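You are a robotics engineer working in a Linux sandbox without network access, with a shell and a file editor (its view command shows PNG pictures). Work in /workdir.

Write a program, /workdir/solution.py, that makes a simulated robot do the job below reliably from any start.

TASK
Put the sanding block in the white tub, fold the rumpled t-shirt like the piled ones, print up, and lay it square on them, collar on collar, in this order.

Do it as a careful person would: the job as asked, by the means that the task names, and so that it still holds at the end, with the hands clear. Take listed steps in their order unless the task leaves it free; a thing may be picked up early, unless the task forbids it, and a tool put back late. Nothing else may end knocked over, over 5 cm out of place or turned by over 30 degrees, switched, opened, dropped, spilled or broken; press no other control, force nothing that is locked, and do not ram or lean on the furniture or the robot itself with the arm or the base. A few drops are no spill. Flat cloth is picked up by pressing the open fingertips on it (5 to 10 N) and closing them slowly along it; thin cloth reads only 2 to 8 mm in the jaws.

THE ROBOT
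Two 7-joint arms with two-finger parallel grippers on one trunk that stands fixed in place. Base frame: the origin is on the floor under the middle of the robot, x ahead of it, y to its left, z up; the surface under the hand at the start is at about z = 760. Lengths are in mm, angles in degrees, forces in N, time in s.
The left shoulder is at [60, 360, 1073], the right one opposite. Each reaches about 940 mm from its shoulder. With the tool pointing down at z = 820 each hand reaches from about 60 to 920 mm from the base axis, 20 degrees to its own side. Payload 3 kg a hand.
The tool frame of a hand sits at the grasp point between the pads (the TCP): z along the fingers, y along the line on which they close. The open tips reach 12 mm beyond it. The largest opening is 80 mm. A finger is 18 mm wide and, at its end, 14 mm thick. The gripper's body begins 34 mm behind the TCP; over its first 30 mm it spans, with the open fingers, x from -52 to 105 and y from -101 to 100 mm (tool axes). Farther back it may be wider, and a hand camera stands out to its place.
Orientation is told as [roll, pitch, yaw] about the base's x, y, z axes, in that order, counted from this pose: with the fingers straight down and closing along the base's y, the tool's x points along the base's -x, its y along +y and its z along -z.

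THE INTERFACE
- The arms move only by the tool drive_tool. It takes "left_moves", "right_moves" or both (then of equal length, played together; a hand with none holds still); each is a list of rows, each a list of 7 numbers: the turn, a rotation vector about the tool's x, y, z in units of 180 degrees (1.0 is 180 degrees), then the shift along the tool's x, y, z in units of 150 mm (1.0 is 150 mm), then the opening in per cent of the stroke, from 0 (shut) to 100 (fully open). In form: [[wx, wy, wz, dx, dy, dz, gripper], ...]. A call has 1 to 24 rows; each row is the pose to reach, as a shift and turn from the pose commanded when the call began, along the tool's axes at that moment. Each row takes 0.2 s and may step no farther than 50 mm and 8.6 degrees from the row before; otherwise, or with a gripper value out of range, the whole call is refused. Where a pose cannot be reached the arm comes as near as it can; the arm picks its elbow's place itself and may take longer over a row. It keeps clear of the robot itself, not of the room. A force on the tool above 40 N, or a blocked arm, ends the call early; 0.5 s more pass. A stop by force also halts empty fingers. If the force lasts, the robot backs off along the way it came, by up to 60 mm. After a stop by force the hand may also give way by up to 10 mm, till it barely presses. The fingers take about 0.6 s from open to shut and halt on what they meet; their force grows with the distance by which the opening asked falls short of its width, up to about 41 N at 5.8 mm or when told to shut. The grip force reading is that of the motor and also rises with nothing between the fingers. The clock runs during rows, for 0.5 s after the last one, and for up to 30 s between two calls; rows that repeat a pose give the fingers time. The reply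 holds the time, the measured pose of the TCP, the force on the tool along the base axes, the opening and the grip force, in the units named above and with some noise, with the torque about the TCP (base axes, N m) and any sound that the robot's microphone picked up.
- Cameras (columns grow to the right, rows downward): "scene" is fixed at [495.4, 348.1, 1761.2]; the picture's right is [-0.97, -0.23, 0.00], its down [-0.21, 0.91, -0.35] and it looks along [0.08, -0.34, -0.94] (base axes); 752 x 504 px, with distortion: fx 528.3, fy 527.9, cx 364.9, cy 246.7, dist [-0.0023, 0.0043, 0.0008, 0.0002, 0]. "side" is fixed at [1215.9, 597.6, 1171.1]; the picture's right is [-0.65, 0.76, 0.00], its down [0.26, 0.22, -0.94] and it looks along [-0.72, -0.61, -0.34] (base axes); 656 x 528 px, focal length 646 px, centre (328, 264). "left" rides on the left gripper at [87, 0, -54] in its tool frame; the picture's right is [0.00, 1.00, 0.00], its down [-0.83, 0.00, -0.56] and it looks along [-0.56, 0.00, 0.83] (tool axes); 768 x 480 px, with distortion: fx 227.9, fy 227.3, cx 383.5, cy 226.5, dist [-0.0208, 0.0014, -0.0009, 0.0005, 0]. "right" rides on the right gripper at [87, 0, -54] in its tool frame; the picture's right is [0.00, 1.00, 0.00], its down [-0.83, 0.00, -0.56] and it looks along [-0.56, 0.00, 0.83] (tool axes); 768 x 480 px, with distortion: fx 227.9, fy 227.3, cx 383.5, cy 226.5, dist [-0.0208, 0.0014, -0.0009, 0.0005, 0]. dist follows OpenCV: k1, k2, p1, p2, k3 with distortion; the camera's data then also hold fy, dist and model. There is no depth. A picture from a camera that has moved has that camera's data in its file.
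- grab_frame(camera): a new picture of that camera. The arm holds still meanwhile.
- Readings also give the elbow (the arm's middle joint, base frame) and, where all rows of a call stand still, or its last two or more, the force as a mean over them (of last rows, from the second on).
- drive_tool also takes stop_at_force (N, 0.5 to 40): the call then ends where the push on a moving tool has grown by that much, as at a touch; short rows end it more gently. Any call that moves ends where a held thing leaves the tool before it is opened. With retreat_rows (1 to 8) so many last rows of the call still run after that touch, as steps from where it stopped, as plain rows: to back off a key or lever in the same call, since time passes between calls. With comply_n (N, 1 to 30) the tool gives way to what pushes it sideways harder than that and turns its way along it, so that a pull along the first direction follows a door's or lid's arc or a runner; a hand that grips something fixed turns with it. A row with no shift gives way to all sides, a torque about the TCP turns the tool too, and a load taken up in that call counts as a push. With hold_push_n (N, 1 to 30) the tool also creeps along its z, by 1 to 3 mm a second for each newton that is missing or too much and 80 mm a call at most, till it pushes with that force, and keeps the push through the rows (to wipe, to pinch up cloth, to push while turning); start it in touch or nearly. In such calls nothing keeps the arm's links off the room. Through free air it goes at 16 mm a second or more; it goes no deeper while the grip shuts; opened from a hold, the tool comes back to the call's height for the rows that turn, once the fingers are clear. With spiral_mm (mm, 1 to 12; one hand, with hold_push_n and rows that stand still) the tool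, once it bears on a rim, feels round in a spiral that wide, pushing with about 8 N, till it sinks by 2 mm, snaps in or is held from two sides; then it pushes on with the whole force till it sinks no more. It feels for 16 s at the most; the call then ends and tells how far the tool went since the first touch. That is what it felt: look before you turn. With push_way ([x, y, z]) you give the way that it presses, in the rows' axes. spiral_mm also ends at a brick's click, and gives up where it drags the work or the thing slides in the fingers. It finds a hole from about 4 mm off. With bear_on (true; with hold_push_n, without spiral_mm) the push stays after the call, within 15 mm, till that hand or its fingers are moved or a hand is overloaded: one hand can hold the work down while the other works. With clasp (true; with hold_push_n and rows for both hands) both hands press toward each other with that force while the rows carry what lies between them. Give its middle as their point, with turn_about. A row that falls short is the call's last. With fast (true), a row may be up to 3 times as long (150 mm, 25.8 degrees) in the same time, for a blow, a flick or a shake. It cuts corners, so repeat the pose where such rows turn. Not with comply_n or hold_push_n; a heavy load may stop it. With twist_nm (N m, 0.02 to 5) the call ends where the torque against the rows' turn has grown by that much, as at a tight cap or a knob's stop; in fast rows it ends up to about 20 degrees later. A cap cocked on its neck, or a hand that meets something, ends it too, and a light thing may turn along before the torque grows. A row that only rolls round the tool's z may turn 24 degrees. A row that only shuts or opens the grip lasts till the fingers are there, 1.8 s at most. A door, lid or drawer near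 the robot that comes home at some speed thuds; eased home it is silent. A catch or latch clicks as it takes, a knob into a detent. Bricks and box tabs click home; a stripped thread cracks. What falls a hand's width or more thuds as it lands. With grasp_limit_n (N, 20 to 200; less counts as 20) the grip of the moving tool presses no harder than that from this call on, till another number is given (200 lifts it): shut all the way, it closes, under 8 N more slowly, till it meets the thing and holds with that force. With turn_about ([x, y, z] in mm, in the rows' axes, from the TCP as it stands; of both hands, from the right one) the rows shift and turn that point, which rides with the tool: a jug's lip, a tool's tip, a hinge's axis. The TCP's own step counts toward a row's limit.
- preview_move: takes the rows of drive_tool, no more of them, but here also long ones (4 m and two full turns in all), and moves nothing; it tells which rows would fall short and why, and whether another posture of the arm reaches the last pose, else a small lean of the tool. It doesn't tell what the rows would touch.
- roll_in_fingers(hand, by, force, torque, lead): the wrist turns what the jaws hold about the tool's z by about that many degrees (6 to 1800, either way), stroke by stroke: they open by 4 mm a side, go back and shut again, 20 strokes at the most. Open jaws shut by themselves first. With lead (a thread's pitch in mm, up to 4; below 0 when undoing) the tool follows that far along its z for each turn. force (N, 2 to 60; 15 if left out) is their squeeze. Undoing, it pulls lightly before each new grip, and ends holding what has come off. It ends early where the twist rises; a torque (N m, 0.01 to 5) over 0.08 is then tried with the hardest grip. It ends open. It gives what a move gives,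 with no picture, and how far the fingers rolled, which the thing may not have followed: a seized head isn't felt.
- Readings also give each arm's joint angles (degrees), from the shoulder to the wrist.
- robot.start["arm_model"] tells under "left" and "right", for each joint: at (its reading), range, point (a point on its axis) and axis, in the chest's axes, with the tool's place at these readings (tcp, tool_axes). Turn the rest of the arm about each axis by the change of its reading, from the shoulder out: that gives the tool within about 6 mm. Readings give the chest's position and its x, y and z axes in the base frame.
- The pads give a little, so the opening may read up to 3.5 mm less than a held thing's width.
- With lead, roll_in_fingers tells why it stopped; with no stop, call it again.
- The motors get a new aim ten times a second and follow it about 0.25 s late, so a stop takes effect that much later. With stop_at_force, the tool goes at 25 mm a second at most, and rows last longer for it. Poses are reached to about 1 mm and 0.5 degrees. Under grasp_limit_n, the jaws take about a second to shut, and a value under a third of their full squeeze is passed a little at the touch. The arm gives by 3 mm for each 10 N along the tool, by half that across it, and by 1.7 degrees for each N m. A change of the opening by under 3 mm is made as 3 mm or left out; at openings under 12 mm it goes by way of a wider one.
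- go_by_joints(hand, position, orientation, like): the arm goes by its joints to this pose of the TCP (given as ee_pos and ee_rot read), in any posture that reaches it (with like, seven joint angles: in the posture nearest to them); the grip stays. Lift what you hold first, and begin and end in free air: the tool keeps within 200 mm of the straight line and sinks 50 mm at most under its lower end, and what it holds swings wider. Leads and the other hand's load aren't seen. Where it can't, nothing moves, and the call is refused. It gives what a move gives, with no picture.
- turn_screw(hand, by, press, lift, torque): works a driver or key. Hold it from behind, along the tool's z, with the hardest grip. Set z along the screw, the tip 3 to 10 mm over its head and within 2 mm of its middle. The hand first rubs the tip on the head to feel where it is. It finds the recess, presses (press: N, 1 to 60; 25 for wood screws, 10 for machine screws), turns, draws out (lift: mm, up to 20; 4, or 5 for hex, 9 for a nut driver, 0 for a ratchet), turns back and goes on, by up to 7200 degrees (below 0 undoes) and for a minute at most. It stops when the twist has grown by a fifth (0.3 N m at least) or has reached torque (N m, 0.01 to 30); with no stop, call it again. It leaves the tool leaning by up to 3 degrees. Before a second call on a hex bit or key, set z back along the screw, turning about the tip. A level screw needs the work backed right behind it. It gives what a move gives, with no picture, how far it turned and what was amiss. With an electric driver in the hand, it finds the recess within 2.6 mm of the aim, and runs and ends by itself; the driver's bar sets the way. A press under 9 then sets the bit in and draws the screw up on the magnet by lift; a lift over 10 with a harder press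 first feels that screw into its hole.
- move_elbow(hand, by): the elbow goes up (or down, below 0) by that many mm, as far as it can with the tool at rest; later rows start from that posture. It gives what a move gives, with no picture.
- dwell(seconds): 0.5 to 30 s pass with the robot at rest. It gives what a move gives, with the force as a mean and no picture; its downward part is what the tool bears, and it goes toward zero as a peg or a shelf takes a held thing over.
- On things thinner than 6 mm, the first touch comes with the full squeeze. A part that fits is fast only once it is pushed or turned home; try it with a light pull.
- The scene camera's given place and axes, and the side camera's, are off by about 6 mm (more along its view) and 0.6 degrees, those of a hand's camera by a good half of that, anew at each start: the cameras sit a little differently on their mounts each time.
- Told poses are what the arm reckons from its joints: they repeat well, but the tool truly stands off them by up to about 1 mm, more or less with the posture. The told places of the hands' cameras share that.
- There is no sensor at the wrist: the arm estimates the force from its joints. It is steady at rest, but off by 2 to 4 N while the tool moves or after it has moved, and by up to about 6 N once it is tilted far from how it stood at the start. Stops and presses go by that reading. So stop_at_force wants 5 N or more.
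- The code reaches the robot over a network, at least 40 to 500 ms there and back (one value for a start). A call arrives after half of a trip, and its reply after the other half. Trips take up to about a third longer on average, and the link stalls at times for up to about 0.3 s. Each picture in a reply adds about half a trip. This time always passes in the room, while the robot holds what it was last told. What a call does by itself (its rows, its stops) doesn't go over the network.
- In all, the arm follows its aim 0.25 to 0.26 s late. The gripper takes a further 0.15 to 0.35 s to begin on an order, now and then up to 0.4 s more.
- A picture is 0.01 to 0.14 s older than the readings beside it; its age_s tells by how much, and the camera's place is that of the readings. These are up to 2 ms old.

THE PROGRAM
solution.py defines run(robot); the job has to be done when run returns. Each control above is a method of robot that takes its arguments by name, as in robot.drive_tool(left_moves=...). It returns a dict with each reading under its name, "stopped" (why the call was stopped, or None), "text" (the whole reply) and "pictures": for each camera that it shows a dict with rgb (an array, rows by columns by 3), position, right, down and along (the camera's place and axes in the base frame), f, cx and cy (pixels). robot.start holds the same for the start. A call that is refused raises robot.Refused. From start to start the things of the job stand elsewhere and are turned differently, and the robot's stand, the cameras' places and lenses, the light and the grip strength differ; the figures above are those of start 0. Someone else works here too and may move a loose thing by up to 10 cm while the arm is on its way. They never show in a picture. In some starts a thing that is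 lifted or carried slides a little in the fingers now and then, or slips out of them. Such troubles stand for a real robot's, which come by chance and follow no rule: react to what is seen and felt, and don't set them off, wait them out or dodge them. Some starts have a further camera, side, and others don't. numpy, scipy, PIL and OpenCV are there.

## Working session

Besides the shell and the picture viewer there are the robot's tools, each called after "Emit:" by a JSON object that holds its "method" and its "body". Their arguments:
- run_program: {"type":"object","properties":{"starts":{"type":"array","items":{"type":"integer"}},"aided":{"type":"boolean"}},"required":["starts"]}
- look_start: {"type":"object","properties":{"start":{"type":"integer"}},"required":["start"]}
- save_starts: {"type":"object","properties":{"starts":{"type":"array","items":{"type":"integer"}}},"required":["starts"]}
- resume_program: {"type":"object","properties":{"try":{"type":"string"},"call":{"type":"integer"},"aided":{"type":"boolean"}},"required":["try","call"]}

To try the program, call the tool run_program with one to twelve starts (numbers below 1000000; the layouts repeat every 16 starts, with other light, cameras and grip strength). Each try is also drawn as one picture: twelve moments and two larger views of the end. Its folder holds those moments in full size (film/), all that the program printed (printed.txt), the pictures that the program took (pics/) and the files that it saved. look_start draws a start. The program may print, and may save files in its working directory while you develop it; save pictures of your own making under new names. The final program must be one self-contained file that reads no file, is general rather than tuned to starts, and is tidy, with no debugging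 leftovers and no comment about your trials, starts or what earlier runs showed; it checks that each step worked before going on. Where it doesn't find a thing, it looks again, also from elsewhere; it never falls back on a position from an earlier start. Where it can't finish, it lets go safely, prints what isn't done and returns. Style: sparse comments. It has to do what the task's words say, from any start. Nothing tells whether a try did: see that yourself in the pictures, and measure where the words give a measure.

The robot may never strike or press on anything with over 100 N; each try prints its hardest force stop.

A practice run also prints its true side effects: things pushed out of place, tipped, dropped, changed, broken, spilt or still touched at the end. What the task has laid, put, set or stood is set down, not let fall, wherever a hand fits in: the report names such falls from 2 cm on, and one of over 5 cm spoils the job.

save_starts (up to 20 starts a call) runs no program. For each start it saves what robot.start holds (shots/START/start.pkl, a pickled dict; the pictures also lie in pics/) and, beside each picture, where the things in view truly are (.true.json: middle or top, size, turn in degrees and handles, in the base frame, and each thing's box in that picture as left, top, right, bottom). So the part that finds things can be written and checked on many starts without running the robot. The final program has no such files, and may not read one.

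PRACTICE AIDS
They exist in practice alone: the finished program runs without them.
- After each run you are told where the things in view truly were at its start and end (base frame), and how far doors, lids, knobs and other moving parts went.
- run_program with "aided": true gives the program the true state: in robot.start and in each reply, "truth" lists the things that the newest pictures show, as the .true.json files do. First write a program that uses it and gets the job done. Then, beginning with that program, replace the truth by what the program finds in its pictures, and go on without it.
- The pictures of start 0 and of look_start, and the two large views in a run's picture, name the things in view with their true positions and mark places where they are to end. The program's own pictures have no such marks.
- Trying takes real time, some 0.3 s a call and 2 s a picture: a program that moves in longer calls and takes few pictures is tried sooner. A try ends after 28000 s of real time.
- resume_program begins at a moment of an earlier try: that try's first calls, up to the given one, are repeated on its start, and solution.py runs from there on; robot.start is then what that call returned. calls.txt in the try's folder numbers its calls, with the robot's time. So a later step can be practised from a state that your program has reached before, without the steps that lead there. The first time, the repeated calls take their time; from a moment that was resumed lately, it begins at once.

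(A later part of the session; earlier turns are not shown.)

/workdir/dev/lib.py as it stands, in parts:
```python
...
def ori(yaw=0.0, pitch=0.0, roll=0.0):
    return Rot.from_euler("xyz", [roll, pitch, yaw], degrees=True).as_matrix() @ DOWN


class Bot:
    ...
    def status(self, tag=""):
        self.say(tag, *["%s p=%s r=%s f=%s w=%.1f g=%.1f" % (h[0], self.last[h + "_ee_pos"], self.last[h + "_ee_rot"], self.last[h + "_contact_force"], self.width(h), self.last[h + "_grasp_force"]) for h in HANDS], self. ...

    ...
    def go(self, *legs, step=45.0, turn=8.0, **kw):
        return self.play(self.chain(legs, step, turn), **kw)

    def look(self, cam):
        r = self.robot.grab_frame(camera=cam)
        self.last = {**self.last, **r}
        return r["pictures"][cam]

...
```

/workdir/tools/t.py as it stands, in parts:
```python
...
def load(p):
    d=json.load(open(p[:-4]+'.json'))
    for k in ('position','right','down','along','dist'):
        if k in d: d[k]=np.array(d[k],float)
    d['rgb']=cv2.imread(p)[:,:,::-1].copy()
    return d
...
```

View /workdir/view/a.jpg

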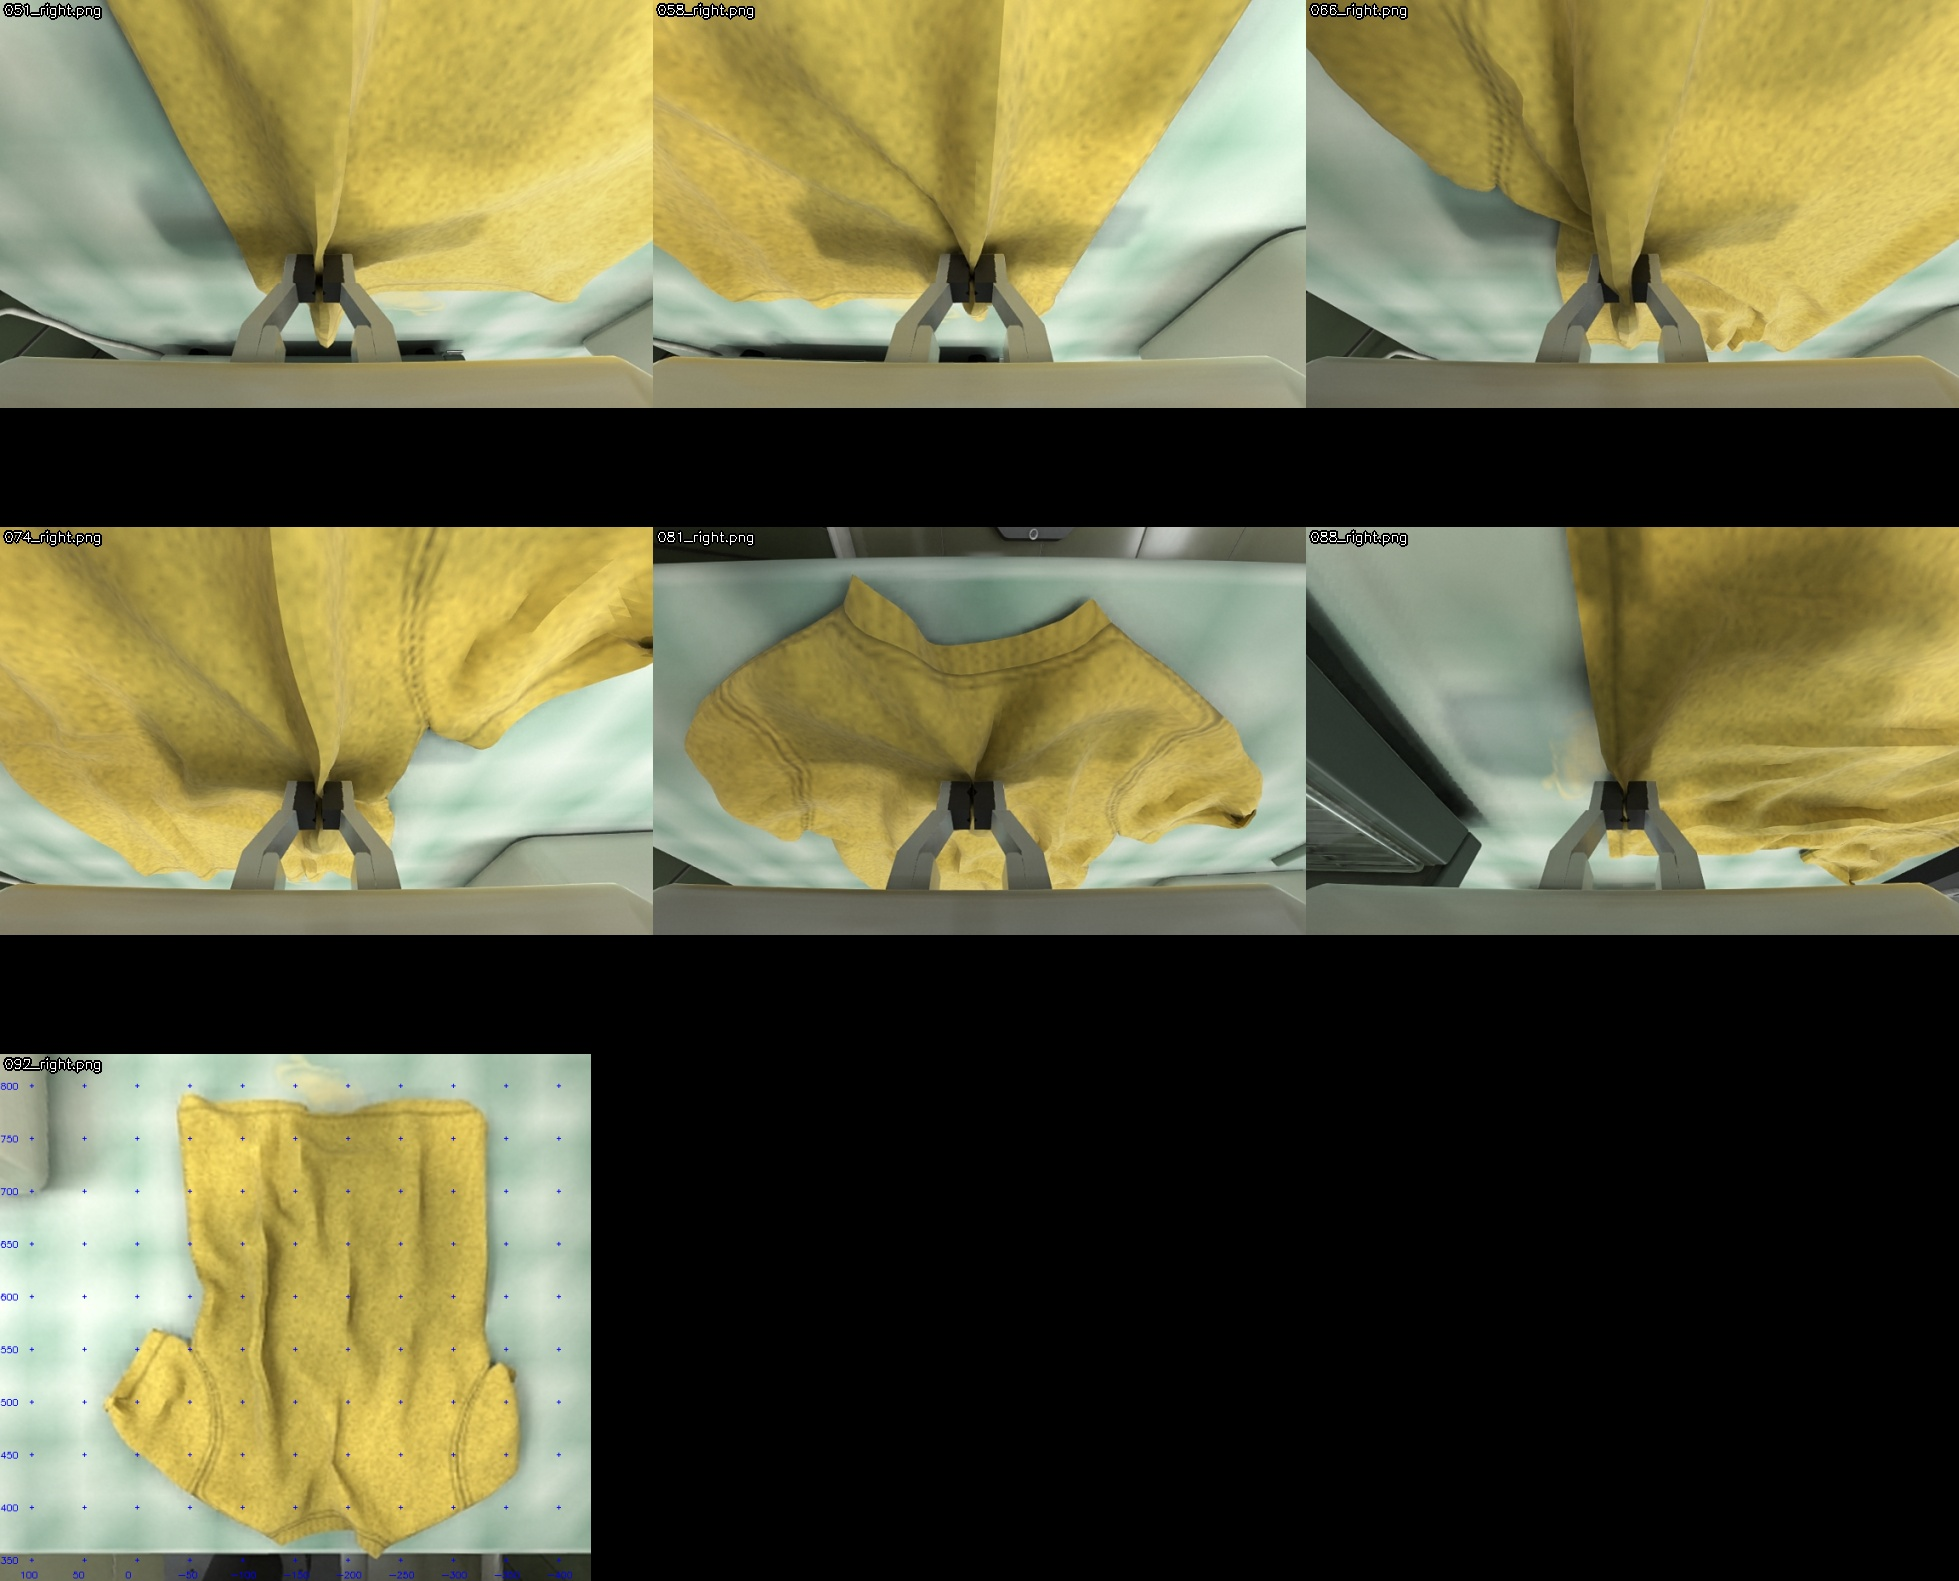

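```bash
cd /workdir; ls; ls dev tools runs; cat dev/lib.py dev/vis.py dev/prim.py; cat tools/mk.sh tools/t.py tools/show.py tools/sheet.py
```

```text
dev
pics
runs
shots
solution.py
start0
tools
view
dev:
lib.py
prim.py
vis.py

runs:
002_start22
003_start0
004_start0
005_start0
006_start0
007_start0
008_start0
009_start0
010_start0
011_start0
012_start0
013_start0
014_start0

tools:
mk.sh
sheet.py
show.py
t.py
import time
import numpy as np
import cv2
from scipy.spatial.transform import Rotation as Rot, Slerp

DOWN = np.diag([-1.0, 1.0, -1.0])
HANDS = ("left", "right")


def ori(yaw=0.0, pitch=0.0, roll=0.0):
    return Rot.from_euler("xyz", [roll, pitch, yaw], degrees=True).as_matrix() @ DOWN


class Bot:
    def __init__(self, robot):
        self.robot = robot
        self.last = robot.start
        self.aim = {h: self.pose(h) for h in HANDS}
        self.grip = {h: (100.0 if self.last[h + "_width"] > 70 else 0.0 if self.last[h + "_width"] < 15 else self.last[h + "_width"] / 0.8) for h in HANDS}
        self.t0 = time.time()

    def pose(self, h):
        r, p, y = self.last[h + "_ee_rot"]
        return np.array(self.last[h + "_ee_pos"], float), ori(y, p, r)

    def pos(self, h):
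        return self.pose(h)[0]

    def force(self, h):
        return np.array(self.last[h + "_contact_force"], float)

    def width(self, h):
        return self.last[h + "_width"]

    def say(self, *a):
        print("[%.1f/%.0f]" % (self.last["time"], time.time() - self.t0), *a, flush=True)

    def status(self, tag=""):
        self.say(tag, *["%s p=%s r=%s f=%s w=%.1f g=%.1f" % (h[0], self.last[h + "_ee_pos"], self.last[h + "_ee_rot"], self.last[h + "_contact_force"], self.width(h), self.last[h + "_grasp_force"]) for h in HANDS], self.last["stopped"])

    def rows(self, h, path):
        p0, R0 = self.aim[h]
        return [[*(Rot.from_matrix(R0.T @ R).as_rotvec() / np.pi).tolist(), *(R0.T @ (p - p0) / 150).tolist(), float(g)] for p, R, g in path]

    def play(self, paths, **kw):
        n = max(len(v) for v in paths.values())
        paths = {h: v + [v[-1]] * (n - len(v)) for h, v in paths.items()}
        for i in range(0, n, 24):
            part = {h: v[i:i + 24] for h, v in paths.items()}
            self.last = self.robot.drive_tool(**{h + "_moves": self.rows(h, v) for h, v in part.items()}, **kw)
            for h, v in part.items():
                p, R, self.grip[h] = v[-1]
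                off = np.linalg.norm(self.pos(h) - p)
                self.aim[h] = self.pose(h) if self.last["stopped"] or "hold_push_n" in kw or off > 6 else (p, R)
            if self.last["stopped"]:
                return False
        return True

    def line(self, goals, step=45.0, turn=8.0, start=None):
        start = start or {h: (*self.aim[h], self.grip[h]) for h in goals}
        full, n = {}, 1
        for h, goal in goals.items():
            p0, R0, g0 = start[h]
            p, R, g = (list(goal) + [None, None])[:3]
            p, R, g = (p0 if p is None else np.array(p, float)), (R0 if R is None else R), (g0 if g is None else g)
            w = Rot.from_matrix(R @ R0.T).as_rotvec()
            n = max(n, int(np.ceil(np.linalg.norm(p - p0) / step)), int(np.ceil(np.degrees(np.linalg.norm(w)) / turn)))
            full[h] = p0, R0, p, w, g
        return {h: [(p0 + (p - p0) * k / n, Rot.from_rotvec(w * k / n).as_matrix() @ R0, g) for k in range(1, n + 1)] for h, (p0, R0, p, w, g) in full.items()}

    def chain(self, legs, step=45.0, turn=8.0):
        hands = {h for leg in legs for h in leg if h in HANDS}
        at = {h: (*self.aim[h], self.grip[h]) for h in hands}
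        paths = {h: [] for h in hands}
        for leg in legs:
            part = self.line({h: leg.get(h, (None,)) for h in hands}, leg.get("step", step), turn, at)
            for h in hands:
                paths[h] += part[h] + [part[h][-1]] * leg.get("wait", 0)
                at[h] = part[h][-1]
        return paths

    def go(self, *legs, step=45.0, turn=8.0, **kw):
        return self.play(self.chain(legs, step, turn), **kw)

    def look(self, cam):
        r = self.robot.grab_frame(camera=cam)
        self.last = {**self.last, **r}
        return r["pictures"][cam]

    def truth(self, name):
        for t in self.last.get("truth", []):
            if t["name"] == name:
                return t


def project(pic, pts):
    d = np.asarray(pts, float) - pic["position"]
    z = d @ pic["along"]
    ahead = z > 1
    z = np.where(ahead, z, 1)
    x, y = d @ pic["right"] / z, d @ pic["down"] / z
    k1, k2, p1, p2, k3 = pic.get("dist", np.zeros(5))
    r2 = x * x + y * y
    ahead &= r2 < 5
    k = 1 + r2 * (k1 + r2 * (k2 + r2 * k3))
    u = x * k + 2 * p1 * x * y + p2 * (r2 + 2 * x * x)
    v = y * k + p1 * (r2 + 2 * y * y) + 2 * p2 * x * y
    uv = np.stack([pic["cx"] + pic["f"] * u, pic["cy"] + pic.get("fy", pic["f"]) * v], -1)
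    return np.where(ahead[..., None], uv, -1e4)


def rays(pic, uv):
    K = np.array([[pic["f"], 0, pic["cx"]], [0, pic.get("fy", pic["f"]), pic["cy"]], [0, 0, 1]])
    n = cv2.undistortPoints(np.asarray(uv, float).reshape(-1, 1, 2), K, np.asarray(pic.get("dist", np.zeros(5)), float))[:, 0]
    return n[:, :1] * pic["right"] + n[:, 1:] * pic["down"] + pic["along"]


def on_plane(pic, uv, z):
    d = rays(pic, uv)
    return pic["position"] + d * ((z - pic["position"][2]) / d[:, 2])[:, None]


TABLE = 760.0
TIP = TABLE + 12


def pinch(b, goals, opening=40, push=7, z=TIP, over=40, shut=(0,), settle=3):
    g = opening / 0.8
    must(b, {h: ([*xy, z + over], R, g) for h, (xy, R) in goals.items()}, {**{h: ([*xy, z + 6],) for h, (xy, R) in goals.items()}, "step": 20})
    b.status("near")
    b.play({h: [(*b.aim[h], g)] * settle + [(*b.aim[h], s / 0.8) for s in shut] for h in goals}, hold_push_n=push)
    b.status("pinched")


def overview(b, x=640, y=-130):
    b.go({"left": ([450, 400, 1100], ori(0)), "right": ([x, y, 1120], ori(0, 20), 100)})
    b.look("right")
    print(b.truth("yellow t-shirt"))


def lean(R, way, deg):
    way = np.array([way[0], way[1], 0.0]); way /= np.linalg.norm(way)
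    return Rot.from_rotvec(np.radians(deg) * np.cross([0, 0, -1.0], way)).as_matrix() @ R


def must(b, *legs, **kw):
    if not b.go(*legs, **kw):
        b.status("STOP")
        raise SystemExit


SHOULDER = {"left": np.array([60, 360, 1073.0]), "right": np.array([60, -360, 1073.0])}


def stretch(h, p, R):
    d = np.asarray(p, float) - 207 * R[:, 2] - SHOULDER[h]
    u = d - (d @ R[:, 2]) * R[:, 2]
    return np.linalg.norm(d - 88 * u / np.linalg.norm(u))


def reach(h, p, R, limit=700):
    for t in range(0, 60, 1):
        Q = lean(R, np.asarray(p) - SHOULDER[h], t)
        if stretch(h, p, Q) < limit:
            break
    return np.array(p, float), Q


def fold(b, h, p, q, yaw, rise=0.38, opening=36, end=8, n=7):
    p, q = np.array(p, float), np.array(q, float)
    R = ori(yaw)
    must(b, {h: (*reach(h, [*p, TIP + 90], R), opening / 0.8)})
    pinch(b, {h: (p, reach(h, [*p, TIP], R)[1])}, opening=opening)
    d = np.linalg.norm(q - p)
    legs = []
    for k in range(1, n + 1):
        a = np.pi * k / n
        s = 0.5 * (k / n) + 0.5 * (1 - np.cos(a)) / 2
        legs.append({h: reach(h, [*(p + (q - p) * s), TIP + 3 + end * k / n + rise * d * np.sin(a)], R)})
    must(b, *legs)
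    b.status("folded")
    must(b, {h: (None, None, 25)}, {h: reach(h, [*q, TIP + 40], R), "step": 20}, {h: reach(h, [*q, TIP + 120], R)})
    b.status("released")
#!/bin/bash
cd /workdir; cat dev/lib.py dev/vis.py dev/prim.py - > solution.py
import json, sys, glob, os
sys.path.insert(0,'/workdir/tools')
from sheet import sheet
exec(open('/workdir/dev/lib.py').read()+open('/workdir/dev/vis.py').read())
def load(p):
    d=json.load(open(p[:-4]+'.json'))
    for k in ('position','right','down','along','dist'):
        if k in d: d[k]=np.array(d[k],float)
    d['rgb']=cv2.imread(p)[:,:,::-1].copy()
    return d
def ortho(pic,x0,x1,y0,y1,z=762,s=1.0,grid=50):
    # picture up = +x, left = +y
    X,Y=np.meshgrid(np.arange(x1,x0,-1/s),np.arange(y1,y0,-1/s),indexing='ij')
    uv=project(pic,np.stack([X,Y,np.full_like(X,z)],-1)).astype(np.float32)
    im=cv2.remap(pic['rgb'][:,:,::-1].copy(),uv[...,0],uv[...,1],cv2.INTER_CUBIC)
    if grid:
        for x in range(int(np.ceil(x0/grid))*grid,int(x1),grid):
            r=int((x1-x)*s); cv2.putText(im,str(x),(0,r+4),0,0.35,(255,0,0),1)
            for y in range(int(np.ceil(y0/grid))*grid,int(y1),grid):
                cv2.drawMarker(im,(int((y1-y)*s),r),(255,0,0),0,5)
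        for y in range(int(np.ceil(y0/grid))*grid,int(y1),grid):
            cv2.putText(im,str(y),(int((y1-y)*s)-14,im.shape[0]-4),0,0.35,(255,0,0),1)
    return im
def run(n):
    return glob.glob('/workdir/runs/%03d_*'%n)[0]
def pics(n,cam=''):
    return sorted(glob.glob(run(n)+'/pics/*%s.png'%cam))
exec(open('/workdir/tools/t.py').read())
n=int(sys.argv[1]); x0,x1,y0,y1=[int(a) for a in sys.argv[2:6]] if len(sys.argv)>5 else (330,850,-400,220)
ims=[];labs=[]
for p in pics(n):
    if '/000_' in p: continue
    pic=load(p)
    top = pic['along'][2]<-0.9 and pic['position'][2]>950 and 'scene' not in p
    im = ortho(pic,x0,x1,y0,y1,s=min(768/(y1-y0),620/(x1-x0)),z=765) if top else pic['rgb'][:,:,::-1].copy()
    ims.append(im); labs.append(os.path.basename(p))
sheet(ims,'/workdir/view/a.jpg',3 if len(ims)>4 else 2,0.85 if len(ims)>4 else 1.0,labs)
import sys, cv2, numpy as np
def sheet(paths, out, cols=2, scale=1.0, labels=None):
    ims=[]
    for i,p in enumerate(paths):
        im=cv2.imread(p) if isinstance(p,str) else p
        im=cv2.resize(im,None,fx=scale,fy=scale,interpolation=cv2.INTER_AREA if scale<1 else cv2.INTER_CUBIC)
        lab = labels[i] if labels else (p[-32:] if isinstance(p,str) else '')
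        cv2.putText(im,lab,(4,14),0,0.45,(0,0,0),3); cv2.putText(im,lab,(4,14),0,0.45,(255,255,255),1)
        ims.append(im)
    h=max(i.shape[0] for i in ims); w=max(i.shape[1] for i in ims)
    rows=(len(ims)+cols-1)//cols
    S=np.zeros((rows*h,cols*w,3),np.uint8)
    for i,im in enumerate(ims):
        S[i//cols*h:i//cols*h+im.shape[0], i%cols*w:i%cols*w+im.shape[1]]=im
    cv2.imwrite(out,S)
if __name__=='__main__':
    sheet(sys.argv[4:],sys.argv[1],int(sys.argv[2]),float(sys.argv[3]))
```

View /workdir/start0/pics/000_scene.png

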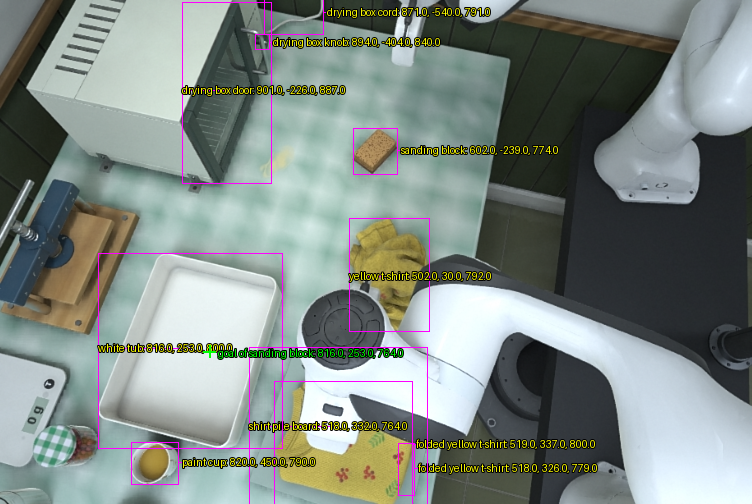

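```bash
cd /workdir; cat > /tmp/a.py <<'E'
exec(open('/workdir/tools/t.py').read())
import pickle
for s in range(16):
    T={}
    for f in glob.glob('shots/%d/pics/*.true.json'%s):
        d=json.load(open(f))
        L=d if isinstance(d,list) else d.get('things',d)
        for t in L:
            T.setdefault(t['name'],[]).append(t)
    if s==0:
        for k,v in T.items(): print(k, {a:b for a,b in v[0].items() if a not in('name',)})
    def c(n):
        t=T[n][0]
        p=t.get('centre',t.get('middle',t.get('position')))
        return (np.round(p[:2]).astype(int).tolist(), t.get('turn',t.get('yaw')))
    try:
        print(s,'door',c('drying box door'),'tub',c('white tub'),'board',c('shirt pile board'),'heap',c('yellow t-shirt'),'block',c('sanding block'))
    except Exception as e: print(s,e)
E
python3 /tmp/a.py; python3 tools/sheet.py view/a.jpg 4 0.5 shots/{0..15}/pics/000_scene.png
```

```text
sanding block {'centre': [602.0, -239.0, 774.0], 'size': [85.0, 55.0, 29.0], 'yaw': -116.0, 'tilt': 0, 'foot_top_z': [760.0, 789.0], 'box': [167, 264, 210, 301]}
shirt tub {'top': [816.0, 253.0, 764.0], 'size': [294.0, 224.0], 'yaw': -90.0}
yellow t-shirt {'centre': [502.0, 30.0, 792.0], 'corners': [[596.0, -25.0, 762.0], [443.0, 136.0, 764.0], [408.0, 92.0, 763.0], [536.0, -93.0, 768.0]], 'top_z': 871.0, 'own_corners': [[423.0, 34.0, 761.0], [496.0, 34.0, 761.0], [540.0, -74.0, 761.0], [456.0, 112.0, 761.0]], 'lies_open': 0.2, 'neck': [583.0, -2.0, 765.0], 'box': [274, 246, 430, 337]}
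folded yellow t-shirt {'centre': [519.0, 337.0, 800.0], 'size': [189.0, 229.0, 21.0], 'yaw': -92.0, 'tilt': 0, 'foot_top_z': [790.0, 811.0], 'box': [433, 311, 638, 421]}
shirt pile board {'centre': [518.0, 332.0, 764.0], 'size': [240.0, 280.0, 9.0], 'yaw': -93.0, 'tilt': 0, 'foot_top_z': [760.0, 769.0], 'box': [415, 348, 656, 482]}
drying box door {'centre': [901.0, -226.0, 887.0], 'handles': [[860.0, -336.0, 887.0]], 'moves': 'turns', 'axis': [0.0, 0.0, -1.0], 'pivot': [896.0, -82.0, 776.0], 'now': 0.0, 'shut_open': [0.0, 110.0], 'box': [0, 186, 70, 382]}
drying box plug {'centre': [820.0, -598.0, 920.0], 'size': [36.0, 40.0, 43.0], 'yaw': 180.0, 'tilt': 90, 'foot_top_z': [900.0, 940.0]}
drying box knob {'centre': [894.0, -404.0, 840.0], 'handles': [[890.0, -404.0, 840.0]], 'moves': 'turns', 'axis': [1.0, 0.0, 0.0], 'pivot': [910.0, -404.0, 840.0], 'now': -35.0, 'shut_open': [-35.0, 35.0]}
white tub {'centre': [816.0, 253.0, 800.0], 'size': [300.0, 230.0, 80.0], 'yaw': -90.0, 'tilt': 0, 'foot_top_z': [760.0, 840.0], 'box': [136, 326, 522, 528]}
paint cup {'centre': [820.0, 450.0, 790.0], 'size': [64.0, 62.0, 60.0], 'yaw': -90.0, 'tilt': 0, 'foot_top_z': [760.0, 820.0], 'box': [476, 497, 562, 528]}
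drying box cord {'centre': [871.0, -540.0, 791.0], 'corners': [[970.0, -451.0, 800.0], [970.0, -451.0, 800.0], [812.0, -584.0, 798.0], [817.0, -587.0, 848.0]], 'top_z': 890.0}
0 door ([901, -226], None) tub ([816, 253], -90.0) board ([518, 332], -93.0) heap ([502, 30], None) block ([602, -239], -116.0)
1 door ([851, -176], None) tub ([741, 289], -89.0) board ([465, 375], -91.0) heap ([514, -12], None) block ([600, -246], 151.0)
2 door ([751, -176], None) tub ([663, 292], -92.0) board ([368, 385], -91.0) heap ([377, 70], None) block ([482, -246], -100.0)
3 door ([851, -226], None) tub ([745, 255], -90.0) board ([466, 298], -88.0) heap ([471, 6], None) block ([608, -287], -28.0)
4 door ([901, -226], None) tub ([795, 255], -90.0) board ([514, 322], -86.0) heap ([488, 35], None) block ([609, -259], -31.0)
5 'shirt pile board'
6 'shirt pile board'
7 door ([851, -176], None) tub ([745, 305], -90.0) board ([468, 353], -90.0) heap ([475, 37], None) block ([592, -284], 146.0)
8 door ([751, -176], None) tub ([654, 299], -90.0) board ([360, 331], -90.0) heap ([415, 12], None) block ([476, -308], -125.0)
9 door ([851, -276], None) tub ([758, 199], -89.0) board ([472, 219], -89.0) heap ([433, -14], None) block ([620, -261], -91.0)
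10 door ([751, -176], None) tub ([647, 288], -90.0) board ([372, 352], -91.0) heap ([367, -4], None) block ([478, -173], -7.0)
11 door ([851, -276], None) tub ([745, 205], -90.0) board ([462, 276], -92.0) heap ([420, -117], None) block ([571, -339], -101.0)
12 door ([951, -176], None) tub ([853, 301], -91.0) board ([562, 339], -89.0) heap ([544, 43], None) block ([651, -205], -5.0)
13 'white tub'
14 'drying box door'
15 door ([751, -176], None) tub ([646, 295], -87.0) board ([362, 357], -92.0) heap ([332, 82], None) block ([493, -201], -29.0)
```

View /workdir/view/a.jpg

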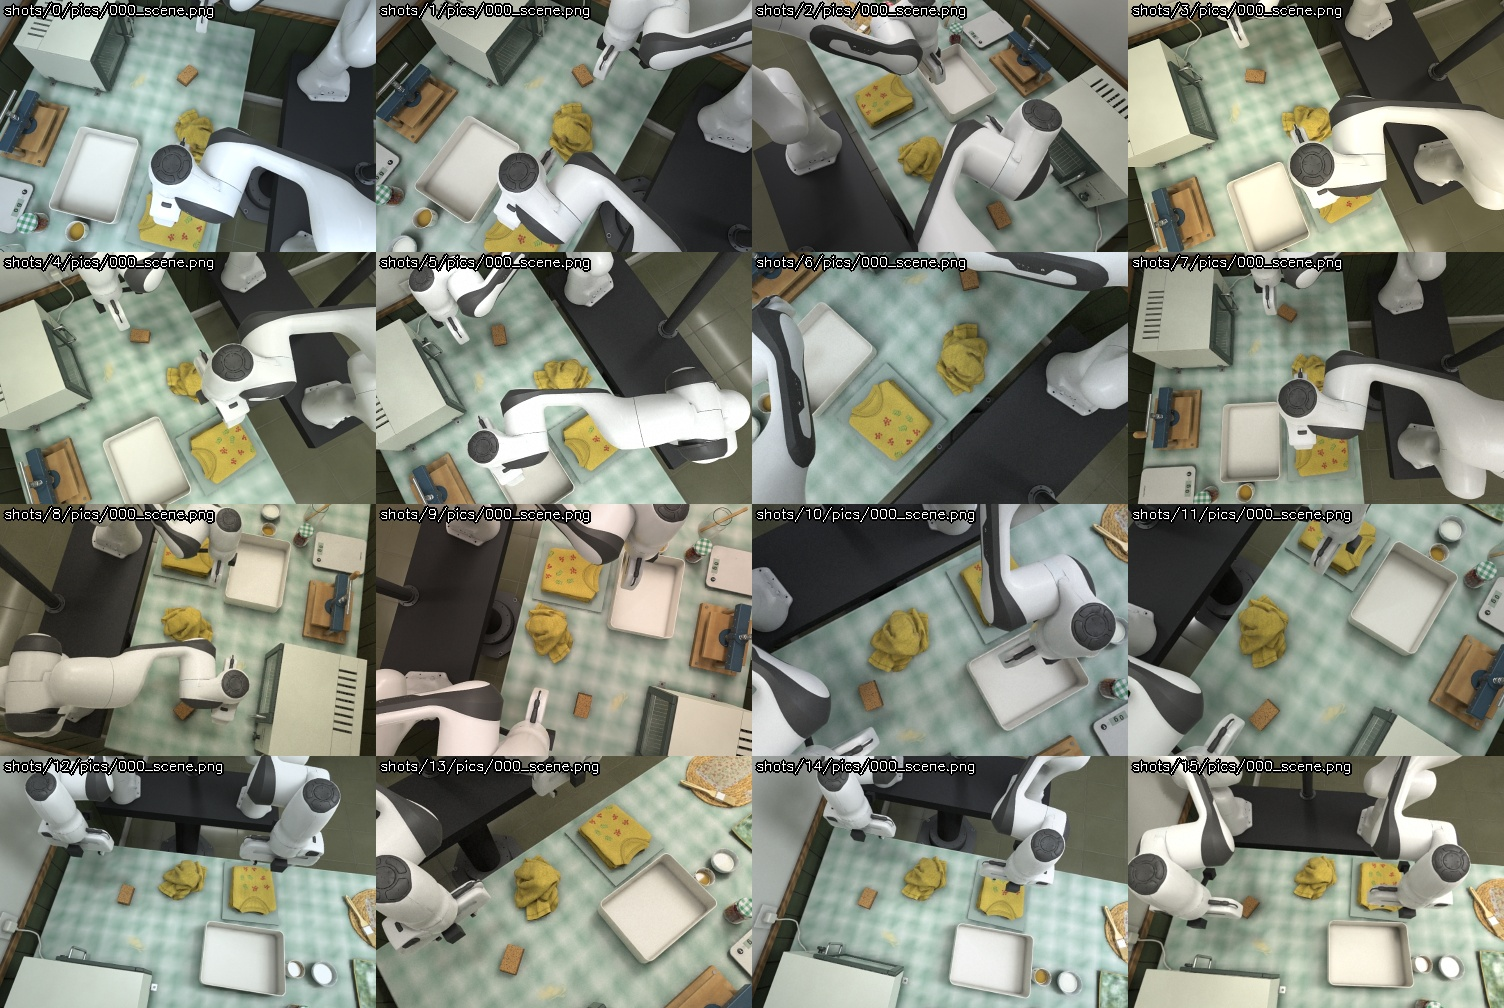

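```bash
cd /workdir; ls runs/011_start0 runs/011_start0/pics runs/013_start0/pics; cat runs/011_start0/calls.txt | tail -20; cat runs/011_start0/printed.txt | tail -20; python3 tools/show.py 11
```

```text
runs/011_start0:
calls.txt
film
film.png
pics
printed.txt
solution.py

runs/011_start0/pics:
045_right.json
045_right.png

runs/013_start0/pics:
063_right.json
063_right.png
070_side.json
070_side.png
071_left.json
071_left.png
073_side.json
073_side.png
074_left.json
074_left.png
10 32.9 s drive_tool
11 36.5 s drive_tool
12 40.4 s drive_tool
13 46.1 s drive_tool
14 46.3 s grab_frame
15 51.6 s drive_tool
16 51.8 s grab_frame
17 52.1 s grab_frame
18 55.5 s drive_tool
19 59.6 s drive_tool
20 61.9 s drive_tool
21 68.2 s drive_tool
22 69.5 s drive_tool
23 69.7 s grab_frame
24 70.0 s grab_frame
25 73.6 s drive_tool
26 78.5 s drive_tool
27 84.9 s drive_tool
28 88.4 s drive_tool
29 88.6 s grab_frame
[78.5/19] laid l p=[759.6, -31.7, 783.0] r=[-5.7, 0.6, 64.8] f=[0.9, -3.6, 0.6] w=4.3 g=12.0 r p=[761.0, -306.7, 782.7] r=[0.2, 0.1, 0.4] f=[-1.2, -0.6, 0.3] w=3.1 g=41.4 None
{'name': 'yellow t-shirt', 'centre': [555.0, -170.0, 765.0], 'corners': [[784.0, -25.0, 772.0], [455.0, 45.0, 771.0], [399.0, -323.0, 763.0], [771.0, -312.0, 767.0]], 'top_z': 788.0, 'own_corners': [[780.0, -20.0, 762.0], [761.0, -311.0, 766.0], [465.0, -315.0, 764.0], [464.0, 38.0, 768.0]], 'lies_open': 0.9, 'neck': [359.0, -167.0, 762.0]}
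```

View /workdir/view/a.jpg

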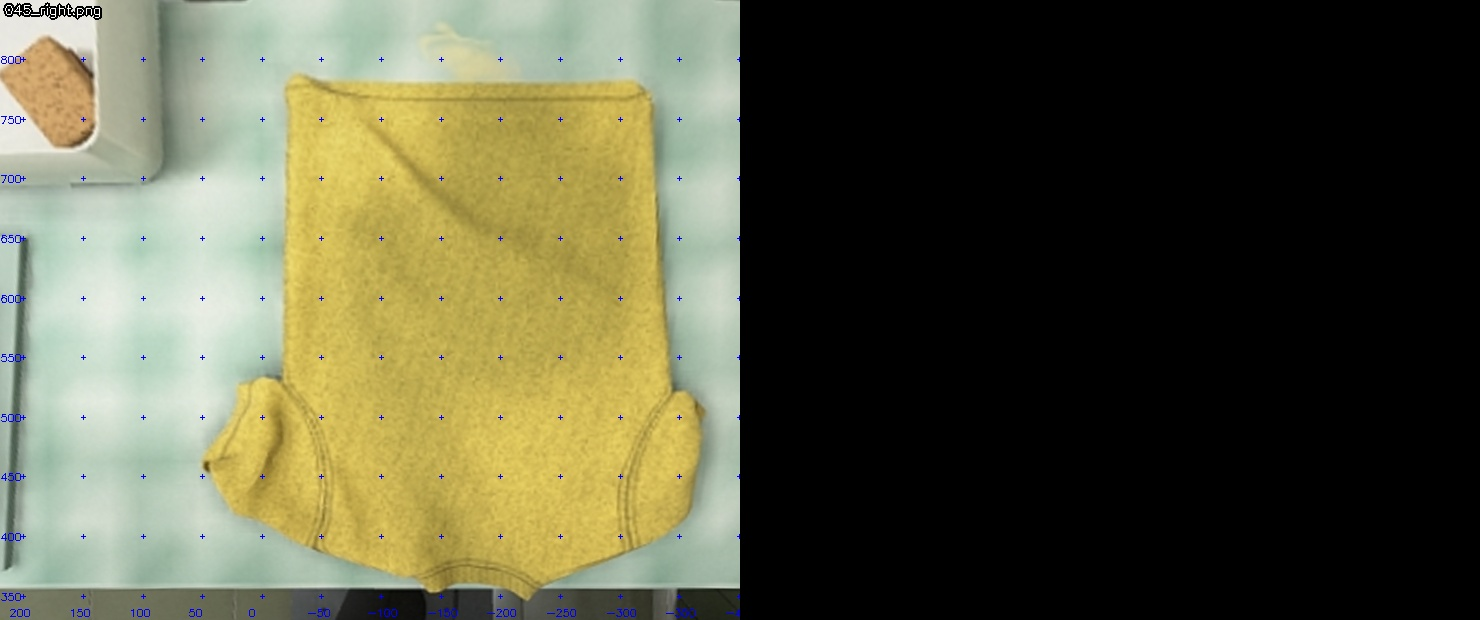

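```bash
cd /workdir; tools/mk.sh <<'E'


def run(robot):
    b = Bot(robot)
    print("wall", time.time())
    b.go({"left": ([480, 230, 1150], ori(0, 22), 100), "right": ([480, -200, 1150], ori(0, 22), 100)})
    b.status()
    b.look("left"); b.look("right")
    b.look("scene")
    print("wall", time.time())
E
```

```text
(no output)
```

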